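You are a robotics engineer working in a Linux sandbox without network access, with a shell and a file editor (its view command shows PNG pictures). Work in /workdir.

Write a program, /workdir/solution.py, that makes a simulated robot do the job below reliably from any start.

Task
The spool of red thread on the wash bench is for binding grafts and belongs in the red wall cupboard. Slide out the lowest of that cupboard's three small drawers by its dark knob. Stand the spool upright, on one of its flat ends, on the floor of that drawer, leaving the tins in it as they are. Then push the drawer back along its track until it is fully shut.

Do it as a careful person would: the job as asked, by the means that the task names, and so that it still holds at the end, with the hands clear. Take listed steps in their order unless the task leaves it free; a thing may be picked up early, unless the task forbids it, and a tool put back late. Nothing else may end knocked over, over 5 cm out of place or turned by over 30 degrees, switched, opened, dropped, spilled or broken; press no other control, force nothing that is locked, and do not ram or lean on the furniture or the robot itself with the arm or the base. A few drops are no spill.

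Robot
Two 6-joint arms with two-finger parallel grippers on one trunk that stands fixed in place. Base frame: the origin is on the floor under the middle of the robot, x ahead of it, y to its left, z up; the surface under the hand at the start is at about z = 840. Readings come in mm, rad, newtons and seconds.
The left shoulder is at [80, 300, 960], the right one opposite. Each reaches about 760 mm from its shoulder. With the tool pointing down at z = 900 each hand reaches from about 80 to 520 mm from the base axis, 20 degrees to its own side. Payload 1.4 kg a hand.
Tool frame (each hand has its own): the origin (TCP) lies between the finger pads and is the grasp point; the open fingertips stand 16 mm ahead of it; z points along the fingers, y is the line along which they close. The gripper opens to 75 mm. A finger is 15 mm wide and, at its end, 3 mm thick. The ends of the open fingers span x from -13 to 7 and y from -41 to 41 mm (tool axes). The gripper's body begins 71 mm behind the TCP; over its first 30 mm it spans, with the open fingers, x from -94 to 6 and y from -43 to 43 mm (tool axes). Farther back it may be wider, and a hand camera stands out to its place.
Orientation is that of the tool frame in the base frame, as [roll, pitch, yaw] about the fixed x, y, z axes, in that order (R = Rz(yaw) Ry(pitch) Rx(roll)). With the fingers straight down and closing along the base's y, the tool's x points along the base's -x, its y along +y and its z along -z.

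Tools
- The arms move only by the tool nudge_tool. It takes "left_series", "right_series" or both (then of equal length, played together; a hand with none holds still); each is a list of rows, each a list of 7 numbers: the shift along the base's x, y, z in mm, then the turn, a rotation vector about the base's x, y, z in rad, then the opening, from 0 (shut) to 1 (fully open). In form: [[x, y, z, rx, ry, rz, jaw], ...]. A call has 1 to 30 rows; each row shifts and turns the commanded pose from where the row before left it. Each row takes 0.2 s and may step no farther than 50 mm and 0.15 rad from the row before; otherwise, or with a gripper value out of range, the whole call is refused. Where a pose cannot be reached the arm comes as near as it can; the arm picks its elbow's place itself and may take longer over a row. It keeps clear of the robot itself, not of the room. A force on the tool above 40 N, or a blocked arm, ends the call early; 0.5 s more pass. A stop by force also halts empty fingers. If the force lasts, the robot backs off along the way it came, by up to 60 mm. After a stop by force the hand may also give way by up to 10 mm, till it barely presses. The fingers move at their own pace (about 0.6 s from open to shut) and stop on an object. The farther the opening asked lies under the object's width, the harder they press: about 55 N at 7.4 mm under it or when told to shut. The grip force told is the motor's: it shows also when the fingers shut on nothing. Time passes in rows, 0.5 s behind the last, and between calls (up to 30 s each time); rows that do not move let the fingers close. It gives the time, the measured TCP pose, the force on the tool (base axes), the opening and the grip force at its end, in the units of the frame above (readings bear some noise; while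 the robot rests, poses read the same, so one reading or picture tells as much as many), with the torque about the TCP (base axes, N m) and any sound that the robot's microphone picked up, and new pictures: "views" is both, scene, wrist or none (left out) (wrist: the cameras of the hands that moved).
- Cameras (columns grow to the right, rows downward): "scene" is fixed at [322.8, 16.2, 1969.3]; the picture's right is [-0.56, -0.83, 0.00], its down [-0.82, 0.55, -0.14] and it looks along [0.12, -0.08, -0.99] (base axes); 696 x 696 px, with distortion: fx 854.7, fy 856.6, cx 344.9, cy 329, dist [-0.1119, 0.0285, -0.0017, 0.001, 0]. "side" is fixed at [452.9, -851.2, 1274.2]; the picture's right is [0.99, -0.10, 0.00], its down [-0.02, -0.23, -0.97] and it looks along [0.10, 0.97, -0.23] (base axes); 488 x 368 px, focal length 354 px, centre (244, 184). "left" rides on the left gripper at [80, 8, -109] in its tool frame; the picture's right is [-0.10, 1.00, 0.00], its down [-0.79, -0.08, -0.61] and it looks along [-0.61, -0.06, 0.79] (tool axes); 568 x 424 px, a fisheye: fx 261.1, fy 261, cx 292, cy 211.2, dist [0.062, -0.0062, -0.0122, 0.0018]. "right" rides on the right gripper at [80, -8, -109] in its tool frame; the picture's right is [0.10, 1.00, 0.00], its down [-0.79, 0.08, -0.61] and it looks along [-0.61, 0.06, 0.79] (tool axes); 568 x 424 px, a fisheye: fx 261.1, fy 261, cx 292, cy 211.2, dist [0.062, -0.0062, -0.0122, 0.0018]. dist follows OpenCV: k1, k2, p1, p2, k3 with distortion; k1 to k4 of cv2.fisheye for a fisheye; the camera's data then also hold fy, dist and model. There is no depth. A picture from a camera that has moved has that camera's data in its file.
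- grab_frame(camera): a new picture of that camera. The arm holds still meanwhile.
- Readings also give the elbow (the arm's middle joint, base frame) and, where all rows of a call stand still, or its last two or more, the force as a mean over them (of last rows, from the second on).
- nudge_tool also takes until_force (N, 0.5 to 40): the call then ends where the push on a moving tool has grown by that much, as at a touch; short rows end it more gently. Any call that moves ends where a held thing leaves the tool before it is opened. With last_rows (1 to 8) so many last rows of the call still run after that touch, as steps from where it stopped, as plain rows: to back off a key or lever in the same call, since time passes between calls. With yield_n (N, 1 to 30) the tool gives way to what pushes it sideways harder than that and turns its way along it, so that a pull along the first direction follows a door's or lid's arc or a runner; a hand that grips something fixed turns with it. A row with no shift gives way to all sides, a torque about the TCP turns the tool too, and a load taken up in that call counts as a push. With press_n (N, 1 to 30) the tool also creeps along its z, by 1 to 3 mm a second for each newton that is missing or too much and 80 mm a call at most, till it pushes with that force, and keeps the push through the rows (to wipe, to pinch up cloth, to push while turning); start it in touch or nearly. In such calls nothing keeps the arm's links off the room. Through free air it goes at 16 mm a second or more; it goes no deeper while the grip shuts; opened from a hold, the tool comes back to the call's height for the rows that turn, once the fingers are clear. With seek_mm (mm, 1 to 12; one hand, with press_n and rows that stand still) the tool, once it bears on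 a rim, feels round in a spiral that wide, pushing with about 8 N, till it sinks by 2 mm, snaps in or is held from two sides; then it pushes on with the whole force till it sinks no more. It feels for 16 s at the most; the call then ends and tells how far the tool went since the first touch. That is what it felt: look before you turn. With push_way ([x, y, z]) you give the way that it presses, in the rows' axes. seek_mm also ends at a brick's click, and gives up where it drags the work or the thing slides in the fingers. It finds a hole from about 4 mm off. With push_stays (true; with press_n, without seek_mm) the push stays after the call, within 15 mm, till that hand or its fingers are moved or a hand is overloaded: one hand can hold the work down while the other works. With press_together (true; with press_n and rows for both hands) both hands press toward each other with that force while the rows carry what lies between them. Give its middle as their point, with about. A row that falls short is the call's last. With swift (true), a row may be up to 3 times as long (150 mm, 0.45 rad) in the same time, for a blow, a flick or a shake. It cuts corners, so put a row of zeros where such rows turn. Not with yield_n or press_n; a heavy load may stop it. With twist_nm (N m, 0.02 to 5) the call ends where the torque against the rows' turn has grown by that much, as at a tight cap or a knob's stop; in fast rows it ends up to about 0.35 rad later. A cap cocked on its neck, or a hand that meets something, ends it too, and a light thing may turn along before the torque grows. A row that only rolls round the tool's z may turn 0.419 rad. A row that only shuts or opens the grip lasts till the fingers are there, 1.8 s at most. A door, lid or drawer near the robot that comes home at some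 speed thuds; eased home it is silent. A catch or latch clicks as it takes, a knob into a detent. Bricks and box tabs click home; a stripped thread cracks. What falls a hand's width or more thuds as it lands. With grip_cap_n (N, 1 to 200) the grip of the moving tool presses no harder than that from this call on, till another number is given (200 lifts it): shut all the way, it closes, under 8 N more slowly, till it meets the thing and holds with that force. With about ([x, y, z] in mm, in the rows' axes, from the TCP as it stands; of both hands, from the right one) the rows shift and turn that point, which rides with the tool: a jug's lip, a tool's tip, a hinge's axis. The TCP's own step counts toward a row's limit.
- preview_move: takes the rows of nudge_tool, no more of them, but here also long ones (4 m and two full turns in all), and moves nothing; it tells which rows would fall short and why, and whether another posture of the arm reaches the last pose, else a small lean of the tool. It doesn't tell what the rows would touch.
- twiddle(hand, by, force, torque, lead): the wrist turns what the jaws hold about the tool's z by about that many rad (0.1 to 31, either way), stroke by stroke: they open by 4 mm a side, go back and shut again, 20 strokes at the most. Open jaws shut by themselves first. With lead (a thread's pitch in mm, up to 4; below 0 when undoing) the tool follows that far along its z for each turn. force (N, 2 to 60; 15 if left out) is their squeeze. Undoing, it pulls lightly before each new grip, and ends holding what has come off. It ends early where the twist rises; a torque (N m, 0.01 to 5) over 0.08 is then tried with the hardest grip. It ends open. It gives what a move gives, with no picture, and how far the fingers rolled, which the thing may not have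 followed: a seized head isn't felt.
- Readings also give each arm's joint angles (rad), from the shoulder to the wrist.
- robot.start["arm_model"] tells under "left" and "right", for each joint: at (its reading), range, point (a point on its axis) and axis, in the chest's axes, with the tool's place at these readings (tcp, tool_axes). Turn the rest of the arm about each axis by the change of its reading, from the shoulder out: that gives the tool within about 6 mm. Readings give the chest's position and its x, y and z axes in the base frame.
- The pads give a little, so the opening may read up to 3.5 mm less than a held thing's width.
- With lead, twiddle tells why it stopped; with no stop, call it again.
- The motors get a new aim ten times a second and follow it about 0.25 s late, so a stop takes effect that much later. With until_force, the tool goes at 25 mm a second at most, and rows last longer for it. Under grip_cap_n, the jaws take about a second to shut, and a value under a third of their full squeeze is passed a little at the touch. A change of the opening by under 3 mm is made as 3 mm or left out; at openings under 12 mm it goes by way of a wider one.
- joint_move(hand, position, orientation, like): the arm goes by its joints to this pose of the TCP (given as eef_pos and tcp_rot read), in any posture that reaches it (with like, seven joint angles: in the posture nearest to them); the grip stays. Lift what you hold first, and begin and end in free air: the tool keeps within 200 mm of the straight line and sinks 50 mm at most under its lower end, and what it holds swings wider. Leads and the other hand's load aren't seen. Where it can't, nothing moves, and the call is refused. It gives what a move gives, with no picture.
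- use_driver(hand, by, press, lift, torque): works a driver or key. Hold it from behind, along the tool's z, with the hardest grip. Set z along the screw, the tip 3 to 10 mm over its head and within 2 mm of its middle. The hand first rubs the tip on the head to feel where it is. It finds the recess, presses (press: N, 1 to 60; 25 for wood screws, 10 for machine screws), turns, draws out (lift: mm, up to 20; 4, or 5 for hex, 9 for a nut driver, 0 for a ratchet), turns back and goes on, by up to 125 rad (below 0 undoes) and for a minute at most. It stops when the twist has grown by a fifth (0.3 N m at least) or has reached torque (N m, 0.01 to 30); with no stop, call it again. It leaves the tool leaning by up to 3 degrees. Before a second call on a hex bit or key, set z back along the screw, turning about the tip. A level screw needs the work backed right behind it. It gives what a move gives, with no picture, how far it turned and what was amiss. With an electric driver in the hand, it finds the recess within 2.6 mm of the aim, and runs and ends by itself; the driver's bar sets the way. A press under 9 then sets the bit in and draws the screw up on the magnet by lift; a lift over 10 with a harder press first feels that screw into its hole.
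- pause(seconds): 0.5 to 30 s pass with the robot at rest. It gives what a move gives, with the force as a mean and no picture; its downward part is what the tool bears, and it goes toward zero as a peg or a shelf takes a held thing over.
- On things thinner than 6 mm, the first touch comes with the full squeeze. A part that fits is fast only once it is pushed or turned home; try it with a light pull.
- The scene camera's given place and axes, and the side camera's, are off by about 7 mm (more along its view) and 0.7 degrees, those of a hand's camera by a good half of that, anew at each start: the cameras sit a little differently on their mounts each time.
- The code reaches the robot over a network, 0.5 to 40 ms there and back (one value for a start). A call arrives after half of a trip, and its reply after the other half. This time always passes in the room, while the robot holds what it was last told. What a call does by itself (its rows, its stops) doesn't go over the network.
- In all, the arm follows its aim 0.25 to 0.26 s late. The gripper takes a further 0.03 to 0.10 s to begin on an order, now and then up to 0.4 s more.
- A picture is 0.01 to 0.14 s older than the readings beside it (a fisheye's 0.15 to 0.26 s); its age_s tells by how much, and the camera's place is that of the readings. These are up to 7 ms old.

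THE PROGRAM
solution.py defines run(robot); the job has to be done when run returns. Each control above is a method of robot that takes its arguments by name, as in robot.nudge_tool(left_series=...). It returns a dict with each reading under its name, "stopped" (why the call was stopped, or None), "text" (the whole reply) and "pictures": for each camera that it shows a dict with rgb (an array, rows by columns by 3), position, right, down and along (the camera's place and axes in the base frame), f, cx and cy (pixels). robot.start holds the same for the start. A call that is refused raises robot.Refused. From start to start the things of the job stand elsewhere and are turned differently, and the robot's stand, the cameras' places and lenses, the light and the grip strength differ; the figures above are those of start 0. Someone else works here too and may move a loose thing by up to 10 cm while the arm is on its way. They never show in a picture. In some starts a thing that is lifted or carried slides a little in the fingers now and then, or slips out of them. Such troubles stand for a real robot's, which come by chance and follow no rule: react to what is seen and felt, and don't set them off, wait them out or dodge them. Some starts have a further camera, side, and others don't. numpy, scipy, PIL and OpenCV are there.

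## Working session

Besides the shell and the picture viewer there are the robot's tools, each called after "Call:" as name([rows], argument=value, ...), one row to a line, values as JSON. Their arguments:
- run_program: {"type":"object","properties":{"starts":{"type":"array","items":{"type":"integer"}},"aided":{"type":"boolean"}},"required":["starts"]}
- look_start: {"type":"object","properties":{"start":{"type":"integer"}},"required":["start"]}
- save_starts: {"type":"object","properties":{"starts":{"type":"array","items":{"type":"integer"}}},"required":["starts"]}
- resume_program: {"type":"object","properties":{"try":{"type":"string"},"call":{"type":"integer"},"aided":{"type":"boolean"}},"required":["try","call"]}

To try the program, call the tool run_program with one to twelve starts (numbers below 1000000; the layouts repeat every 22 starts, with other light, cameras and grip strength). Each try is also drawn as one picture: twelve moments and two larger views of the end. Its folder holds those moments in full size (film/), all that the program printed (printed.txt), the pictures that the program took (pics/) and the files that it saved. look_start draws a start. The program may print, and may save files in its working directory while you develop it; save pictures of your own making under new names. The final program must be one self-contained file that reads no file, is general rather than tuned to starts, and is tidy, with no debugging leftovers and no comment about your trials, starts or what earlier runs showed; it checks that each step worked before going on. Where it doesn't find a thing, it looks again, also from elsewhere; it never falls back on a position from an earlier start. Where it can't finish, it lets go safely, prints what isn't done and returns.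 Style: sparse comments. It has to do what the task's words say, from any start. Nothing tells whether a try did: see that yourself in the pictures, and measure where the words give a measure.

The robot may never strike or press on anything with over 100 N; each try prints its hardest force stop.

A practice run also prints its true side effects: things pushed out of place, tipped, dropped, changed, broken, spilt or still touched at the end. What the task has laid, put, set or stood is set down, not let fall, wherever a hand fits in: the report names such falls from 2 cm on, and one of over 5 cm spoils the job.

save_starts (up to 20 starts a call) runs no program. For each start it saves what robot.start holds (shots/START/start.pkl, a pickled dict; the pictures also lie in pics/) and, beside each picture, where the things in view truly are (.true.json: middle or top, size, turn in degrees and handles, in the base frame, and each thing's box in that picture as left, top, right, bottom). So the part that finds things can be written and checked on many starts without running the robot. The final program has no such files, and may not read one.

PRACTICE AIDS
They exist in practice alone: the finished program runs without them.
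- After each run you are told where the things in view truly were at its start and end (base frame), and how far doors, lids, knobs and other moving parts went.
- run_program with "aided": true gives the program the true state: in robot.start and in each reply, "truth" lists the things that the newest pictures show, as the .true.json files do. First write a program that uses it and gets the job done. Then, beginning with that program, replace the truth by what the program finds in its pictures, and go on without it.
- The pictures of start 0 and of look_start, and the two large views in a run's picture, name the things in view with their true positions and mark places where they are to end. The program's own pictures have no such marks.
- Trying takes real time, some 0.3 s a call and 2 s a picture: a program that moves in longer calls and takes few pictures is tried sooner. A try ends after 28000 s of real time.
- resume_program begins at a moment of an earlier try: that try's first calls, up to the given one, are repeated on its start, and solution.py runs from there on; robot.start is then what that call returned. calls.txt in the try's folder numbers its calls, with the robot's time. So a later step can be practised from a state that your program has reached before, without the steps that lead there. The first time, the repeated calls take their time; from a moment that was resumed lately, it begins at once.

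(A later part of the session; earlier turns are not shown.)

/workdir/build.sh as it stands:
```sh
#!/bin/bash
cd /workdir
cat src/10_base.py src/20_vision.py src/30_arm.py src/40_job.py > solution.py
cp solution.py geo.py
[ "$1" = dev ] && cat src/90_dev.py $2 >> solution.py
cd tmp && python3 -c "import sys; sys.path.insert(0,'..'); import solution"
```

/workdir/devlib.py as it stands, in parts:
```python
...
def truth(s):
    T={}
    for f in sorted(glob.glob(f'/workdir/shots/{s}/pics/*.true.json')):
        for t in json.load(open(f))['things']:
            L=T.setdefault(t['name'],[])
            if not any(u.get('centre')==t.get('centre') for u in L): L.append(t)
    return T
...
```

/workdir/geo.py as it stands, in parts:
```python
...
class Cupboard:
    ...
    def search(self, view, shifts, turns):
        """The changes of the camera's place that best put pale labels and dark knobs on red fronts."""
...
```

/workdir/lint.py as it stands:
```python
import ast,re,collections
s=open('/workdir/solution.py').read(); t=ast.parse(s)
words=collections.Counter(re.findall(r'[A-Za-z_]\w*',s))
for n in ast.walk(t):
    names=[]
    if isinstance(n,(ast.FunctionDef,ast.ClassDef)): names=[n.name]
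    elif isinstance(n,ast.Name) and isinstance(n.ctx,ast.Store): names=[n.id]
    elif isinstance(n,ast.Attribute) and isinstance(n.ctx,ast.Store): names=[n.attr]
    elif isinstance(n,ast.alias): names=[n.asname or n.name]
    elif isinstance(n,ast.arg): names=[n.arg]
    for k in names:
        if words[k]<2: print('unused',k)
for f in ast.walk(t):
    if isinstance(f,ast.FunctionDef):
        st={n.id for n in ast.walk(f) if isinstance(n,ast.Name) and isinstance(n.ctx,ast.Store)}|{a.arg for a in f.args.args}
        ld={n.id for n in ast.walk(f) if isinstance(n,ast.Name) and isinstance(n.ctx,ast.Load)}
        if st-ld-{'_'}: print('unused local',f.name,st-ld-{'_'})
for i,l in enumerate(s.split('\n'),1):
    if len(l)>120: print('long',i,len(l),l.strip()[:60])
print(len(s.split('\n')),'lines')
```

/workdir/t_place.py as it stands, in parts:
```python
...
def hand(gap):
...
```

```bash
cd /workdir; cp -r src old/src7; for d in runs/033_*; do echo -n "$d "; grep "register" $d/dev.txt | tail -1 | sed 's/.* out/out/' | cut -c1-8 | tr '\n' ' '; grep -c "register" $d/dev.txt; done; grep -n "grab_frame\|RAISED\|#.. r " runs/033_start525/dev.txt | cut -c1-170 | sed -n 5,34p; python3 - <<'E'
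import devlib as D
print([(s,[int(v) for v in D.truth(s)['thread spool'][0]['centre'][:2]]) for s in range(22)])
E
```

```text
runs/033_start5012 out 0.8  10
runs/033_start502 out 0.1  10
runs/033_start506 out 0.5  10
runs/033_start516 out 0.5  10
runs/033_start517 out 0.5  10
runs/033_start523 out 0.5  10
runs/033_start525 out 0.6  7
runs/033_start531 out 0.5  10
41:49   #27 grab_frame {'camera': 'left'} [([760.0, -250.0, 862.0], 0)] [158.4]
45:52   #29 grab_frame {'camera': 'scene'} [([760.0, -250.0, 862.0], 0)] [158.4]
48:53   #30 r 2 p [399.4, -330.2, 1026.6] F [1.4, 0.2, 1.3] gap 74.9  []
49:54   #31 r 2 p [399.4, -330.2, 1026.6] F [1.9, 0.6, 0.7] gap 74.9  []
50:54   #32 grab_frame {'camera': 'right'} [([760.0, -250.0, 862.0], 0)] [158.4]
51:57   #33 r 12 p [593.2, -266.9, 968.2] F [-6.8, -1.0, -3.0] gap 74.9  []
52:57   #34 grab_frame {'camera': 'right'} [([760.0, -250.0, 862.0], 0)] [158.4]
57:62   #35 r 10 p [729.4, -266.3, 962.4] F [-7.7, -1.0, -0.8] gap 74.9  []
58:62   #36 grab_frame {'camera': 'right'} [([820.0, -271.0, 862.0], 0)] [158.4]
62:62 RAISED Missed the spool did not stay in its place
63:67   #37 r 19 p [402.8, -330.0, 1061.0] F [3.1, -0.1, 1.1] gap 74.9  []
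64:68   #38 r 2 p [402.8, -330.0, 1060.9] F [1.7, 0.8, 1.8] gap 74.9  []
65:68   #39 grab_frame {'camera': 'right'} [([832.0, -275.0, 862.0], 0)] [158.4]
66:70   #40 r 12 p [594.5, -266.3, 999.1] F [-5.6, -0.4, -2.0] gap 74.9  []
67:70   #41 grab_frame {'camera': 'right'} [([832.0, -275.0, 862.0], 0)] [158.4]
71:70 RAISED Failed the hand cannot reach the spool where it is
72:75   #42 r 12 p [402.1, -329.9, 1049.9] F [2.4, -0.8, 1.3] gap 74.9  []
73:76   #43 r 2 p [402.1, -330.0, 1049.9] F [3.6, -0.9, 1.6] gap 74.9  []
74:76   #44 grab_frame {'camera': 'right'} [([832.0, -275.0, 862.0], 0)] [158.4]
75:78   #45 r 12 p [592.8, -264.8, 987.5] F [-6.9, -1.1, -2.1] gap 74.9  []
76:78   #46 grab_frame {'camera': 'right'} [([832.0, -275.0, 862.0], 0)] [158.4]
80:78 RAISED Failed the hand cannot reach the spool where it is
81:78 RAISED Failed the hand cannot reach the spool where it is
82:82   #47 r 12 p [402.0, -329.6, 1047.1] F [3.2, 0.9, 1.8] gap 74.9  []
83:83   #48 r 2 p [402.0, -329.6, 1047.0] F [3.0, 0.5, 1.8] gap 74.9  []
86:86   #50 grab_frame {'camera': 'left'} [([832.0, -275.0, 862.0], 0)] [158.4]
93:89   #53 grab_frame {'camera': 'left'} [([832.0, -275.0, 862.0], 0)] [158.4]
115:119   #69 grab_frame {'camera': 'left'} [([832.0, -275.0, 862.0], 0)] [-0.0]
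[(0, [549, -297]), (1, [658, -311]), (2, [645, -303]), (3, [590, -206]), (4, [679, -305]), (5, [536, -266]), (6, [476, -237]), (7, [682, -296]), (8, [727, -216]), (9, [625, -248]), (10, [637, -320]), (11, [584, -263]), (12, [602, -219]), (13, [779, -279]), (14, [617, -254]), (15, [668, -288]), (16, [518, -217]), (17, [750, -241]), (18, [657, -292]), (19, [760, -250]), (20, [713, -324]), (21, [578, -300])]
```

```bash
cd /workdir && python3 - <<'E'
import glob,re,ast,math
seen={}
for d in sorted(glob.glob('runs/*/dev.txt')):
    st=int(d.split('start')[1].split('/')[0]); prev=None; hand=None; mv=None; n=0
    for l in open(d):
        m=re.search(r"#\d+ r \d+ p (\[.*?\])",l)
        if m: hand=ast.literal_eval(m[1])
        m=re.search(r"grab_frame .*?\[\((\[.*?\])",l)
        if m:
            c=ast.literal_eval(m[1]); n+=1
            if prev and abs(c[2]-862)<1.5 and abs(prev[2]-862)<1.5 and math.dist(c,prev)>15 and hand and hand[2]>900 and mv is None:
                mv=(prev[:2],c[:2],round(math.dist(c,prev)),round(math.degrees(math.atan2(c[1]-prev[1],c[0]-prev[0]))),l.split()[0])
            prev=c
    if n>3 and (st not in seen or mv): seen[st]=mv
print(len(seen))
for s,m in seen.items():
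    if m: print(s,s%22,m)
E
```

```text
64
0 0 ([549.0, -297.0], [548.0, -373.0], 76, -91, '51')
19 19 ([760.0, -250.0], [732.0, -328.0], 83, -110, '61')
3 3 ([590.0, -206.0], [681.0, -221.0], 92, -9, '57')
13 13 ([779.0, -279.0], [692.0, -269.0], 88, 173, '69')
8 8 ([727.0, -216.0], [665.0, -230.0], 64, -167, '56')
5 5 ([536.0, -266.0], [485.0, -216.0], 71, 136, '57')
20 20 ([713.0, -324.0], [709.0, -267.0], 57, 94, '59')
21 21 ([578.0, -300.0], [604.0, -383.0], 87, -73, '60')
33 11 ([584.0, -263.0], [520.0, -304.0], 76, -147, '58')
39 17 ([750.0, -241.0], [699.0, -234.0], 51, 172, '58')
303 17 ([750.0, -241.0], [808.0, -266.0], 63, -23, '58')
420 2 ([645.0, -303.0], [661.0, -358.0], 57, -74, '58')
422 4 ([679.0, -305.0], [665.0, -388.0], 84, -100, '64')
5012 18 ([657.0, -292.0], [607.0, -312.0], 54, -158, '63')
517 11 ([584.0, -263.0], [653.0, -273.0], 70, -8, '61')
525 19 ([760.0, -250.0], [820.0, -271.0], 64, -19, '62')
```

```bash
cd /workdir && for s in 516 506 5012; do echo == $s; grep "#[0-9]* l " runs/033_start$s/dev.txt | tail -12 | cut -c1-110; done; echo == opening; grep "#[0-9]* l \|grab_frame {'camera': 'left'" runs/033_start506/dev.txt | sed -n 12,28p | cut -c1-110; ./build.sh && python3 lint.py; md5sum solution.py; cp solution.py old/final2.py; grep -n "#" solution.py | cut -c1-150
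```

```text
== 516
156   #106 l 13 p [631.8, -26.0, 1164.2] F [-11.6, 7.2, -0.4] gap 21.2  []
158   #107 l 7 p [636.1, -26.0, 1164.1] F [-12.1, 5.5, -0.2] gap 21.2  []
160   #108 l 7 p [638.7, -25.7, 1164.4] F [-11.8, 6.3, -0.3] gap 21.2  []
162   #109 l 7 p [643.3, -26.0, 1164.5] F [-12.0, 5.4, 1.0] gap 21.2  ['heard: thud']
164   #110 l 7 p [644.2, -25.9, 1164.2] F [-14.4, 6.7, 0.4] gap 21.2  []
166   #111 l 7 p [644.6, -26.0, 1164.1] F [-15.0, 7.0, -0.8] gap 21.2  []
168   #112 l 7 p [644.9, -25.9, 1164.2] F [-15.4, 5.4, -1.3] gap 21.2  []
170   #113 l 5 p [644.4, -25.9, 1164.7] F [-2.3, -3.8, 5.9] gap 21.2  []
171   #114 l 4 p [650.3, -26.6, 1169.2] F [0.0, -0.4, 2.6] gap 55.9  []
174   #115 l 9 p [538.2, -30.3, 1155.3] F [4.0, -4.1, 2.1] gap 56.1  []
174   #116 l 2 p [534.0, -28.1, 1163.3] F [3.8, -2.8, 0.9] gap 56.1  []
178   #118 l 16 p [375.3, 204.6, 1097.2] F [1.4, -2.3, 2.2] gap 56.1  []
== 506
144   #92 l 9 p [585.9, -25.5, 1165.4] F [-10.4, 5.7, -0.4] gap 21.0  []
146   #93 l 7 p [589.8, -25.5, 1165.4] F [-9.4, 6.0, 0.5] gap 21.0  []
148   #94 l 7 p [592.1, -25.4, 1165.4] F [-11.4, 6.8, 0.7] gap 21.0  []
150   #95 l 7 p [596.9, -25.3, 1165.5] F [-12.5, 7.9, 0.5] gap 21.0  []
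152   #96 l 7 p [597.7, -25.2, 1165.1] F [-13.6, 6.8, 0.9] gap 21.0  []
154   #97 l 7 p [598.1, -25.1, 1164.9] F [-16.1, 7.7, -0.4] gap 21.0  []
156   #98 l 7 p [598.1, -25.0, 1164.8] F [-17.6, 8.9, -0.1] gap 21.0  []
157   #99 l 5 p [597.8, -25.4, 1165.5] F [-4.3, -0.4, 3.8] gap 21.0  []
159   #100 l 4 p [602.0, -27.1, 1170.6] F [-1.8, 0.2, 3.0] gap 55.9  []
161   #101 l 9 p [490.8, -30.8, 1156.2] F [3.6, -2.8, 1.9] gap 55.9  []
162   #102 l 2 p [486.2, -28.9, 1162.0] F [3.7, -2.8, 1.5] gap 55.9  []
166   #104 l 15 p [394.7, 206.1, 1102.3] F [1.9, -1.3, 1.2] gap 55.9  []
== 5012
160   #108 l 7 p [643.0, -27.2, 1152.4] F [-11.1, 6.0, -0.1] gap 21.1  []
162   #109 l 7 p [645.5, -26.8, 1152.7] F [-10.8, 6.3, 0.0] gap 21.1  []
164   #110 l 7 p [649.4, -26.3, 1153.2] F [-9.6, 5.7, 0.4] gap 21.1  []
165   #111 l 7 p [648.2, -24.8, 1153.9] F [-11.1, 3.7, -0.2] gap 21.1  []
167   #112 l 7 p [647.6, -23.7, 1152.8] F [-9.1, 2.7, 1.8] gap 21.1  []
169   #113 l 7 p [648.2, -23.3, 1150.7] F [-8.6, 1.1, 3.1] gap 21.1  []
171   #114 l 5 p [650.2, -25.6, 1153.3] F [0.1, -3.7, 3.8] gap 21.1  []
172   #115 l 4 p [654.6, -28.1, 1146.4] F [-0.6, -1.6, 1.9] gap 55.8  []
175   #116 l 9 p [541.0, -25.6, 1140.4] F [3.8, -2.6, 1.5] gap 55.9  []
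176   #117 l 2 p [538.0, -25.7, 1143.0] F [-2.7, 2.5, -3.2] gap 55.9  []
176   #118 l 2 p [537.5, -25.9, 1147.1] F [0.6, -0.1, -1.8] gap 55.9  []
180   #120 l 16 p [396.9, 201.7, 1085.7] F [1.3, -1.7, 2.6] gap 55.9  []
== opening
30   #14 l 3 p [448.6, -28.7, 1165.5] F [8.1, -5.5, 3.0] gap 21.0  []
32   #15 l 7 p [445.8, -29.2, 1165.5] F [7.3, -5.0, 2.8] gap 21.0  []
34   #16 l 7 p [442.5, -28.9, 1165.5] F [7.4, -6.0, 2.2] gap 21.0  []
36   #17 l 7 p [439.6, -29.1, 1165.5] F [8.1, -6.2, 1.7] gap 21.0  []
38   #18 l 7 p [437.1, -29.2, 1165.4] F [9.0, -3.9, 3.1] gap 21.0  []
40   #19 l 7 p [434.4, -29.2, 1165.7] F [10.2, -6.7, 3.3] gap 21.0  []
42   #20 l 7 p [434.1, -29.3, 1165.8] F [12.8, -8.1, 2.8] gap 21.0  []
44   #21 l 7 p [433.5, -29.3, 1165.6] F [16.1, -9.1, 2.8] gap 21.0  []
46   #22 l 7 p [433.0, -29.5, 1165.7] F [19.3, -8.1, 3.8] gap 21.0  []
47   #23 l 5 p [433.7, -29.2, 1165.5] F [12.4, -5.2, -0.5] gap 21.0  []
50   #24 l 4 p [435.5, -28.9, 1165.1] F [-0.4, 1.1, 0.5] gap 55.9  []
51   #25 l 4 p [387.1, -27.0, 1157.5] F [2.6, -2.7, 0.7] gap 55.9  []
52   #26 l 2 p [381.0, -25.8, 1161.6] F [2.5, -3.7, 1.3] gap 55.9  []
52   #27 grab_frame {'camera': 'left'} [([549.0, -297.0, 862.0], 0)] [158.4]
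55   #28 l 14 p [396.1, 202.7, 1099.2] F [2.5, -1.8, 1.5] gap 55.9  []
130   #84 l 16 p [380.4, -26.7, 1161.8] F [0.0, 3.8, -1.8] gap 55.9  []
130   #85 grab_frame {'camera': 'left'} [([553.0, -124.0, 1161.0], 0)] [158.4]
1062 lines
d396adc0c0517148f140f9532f9afa2c  solution.py
23:# The cupboard's frame: origin at the tip of the lowest knob when shut, x into the cupboard, z up.
38:FULL_SPAN = 516.3  # shoulder to wrist, with the elbow straight
39:START_HEIGHT = 44.5  # of the hands over the bench
40:# In a good grip the spool's axis crosses the fingers' lower edge at CROSSING (tool axes), BITE under its top.
667:            # Eases off only in part, so that the drawer stays against its stop until the fingers are open.
684:            self.face_knob(6, 110)  # from here all three fronts are in view
```

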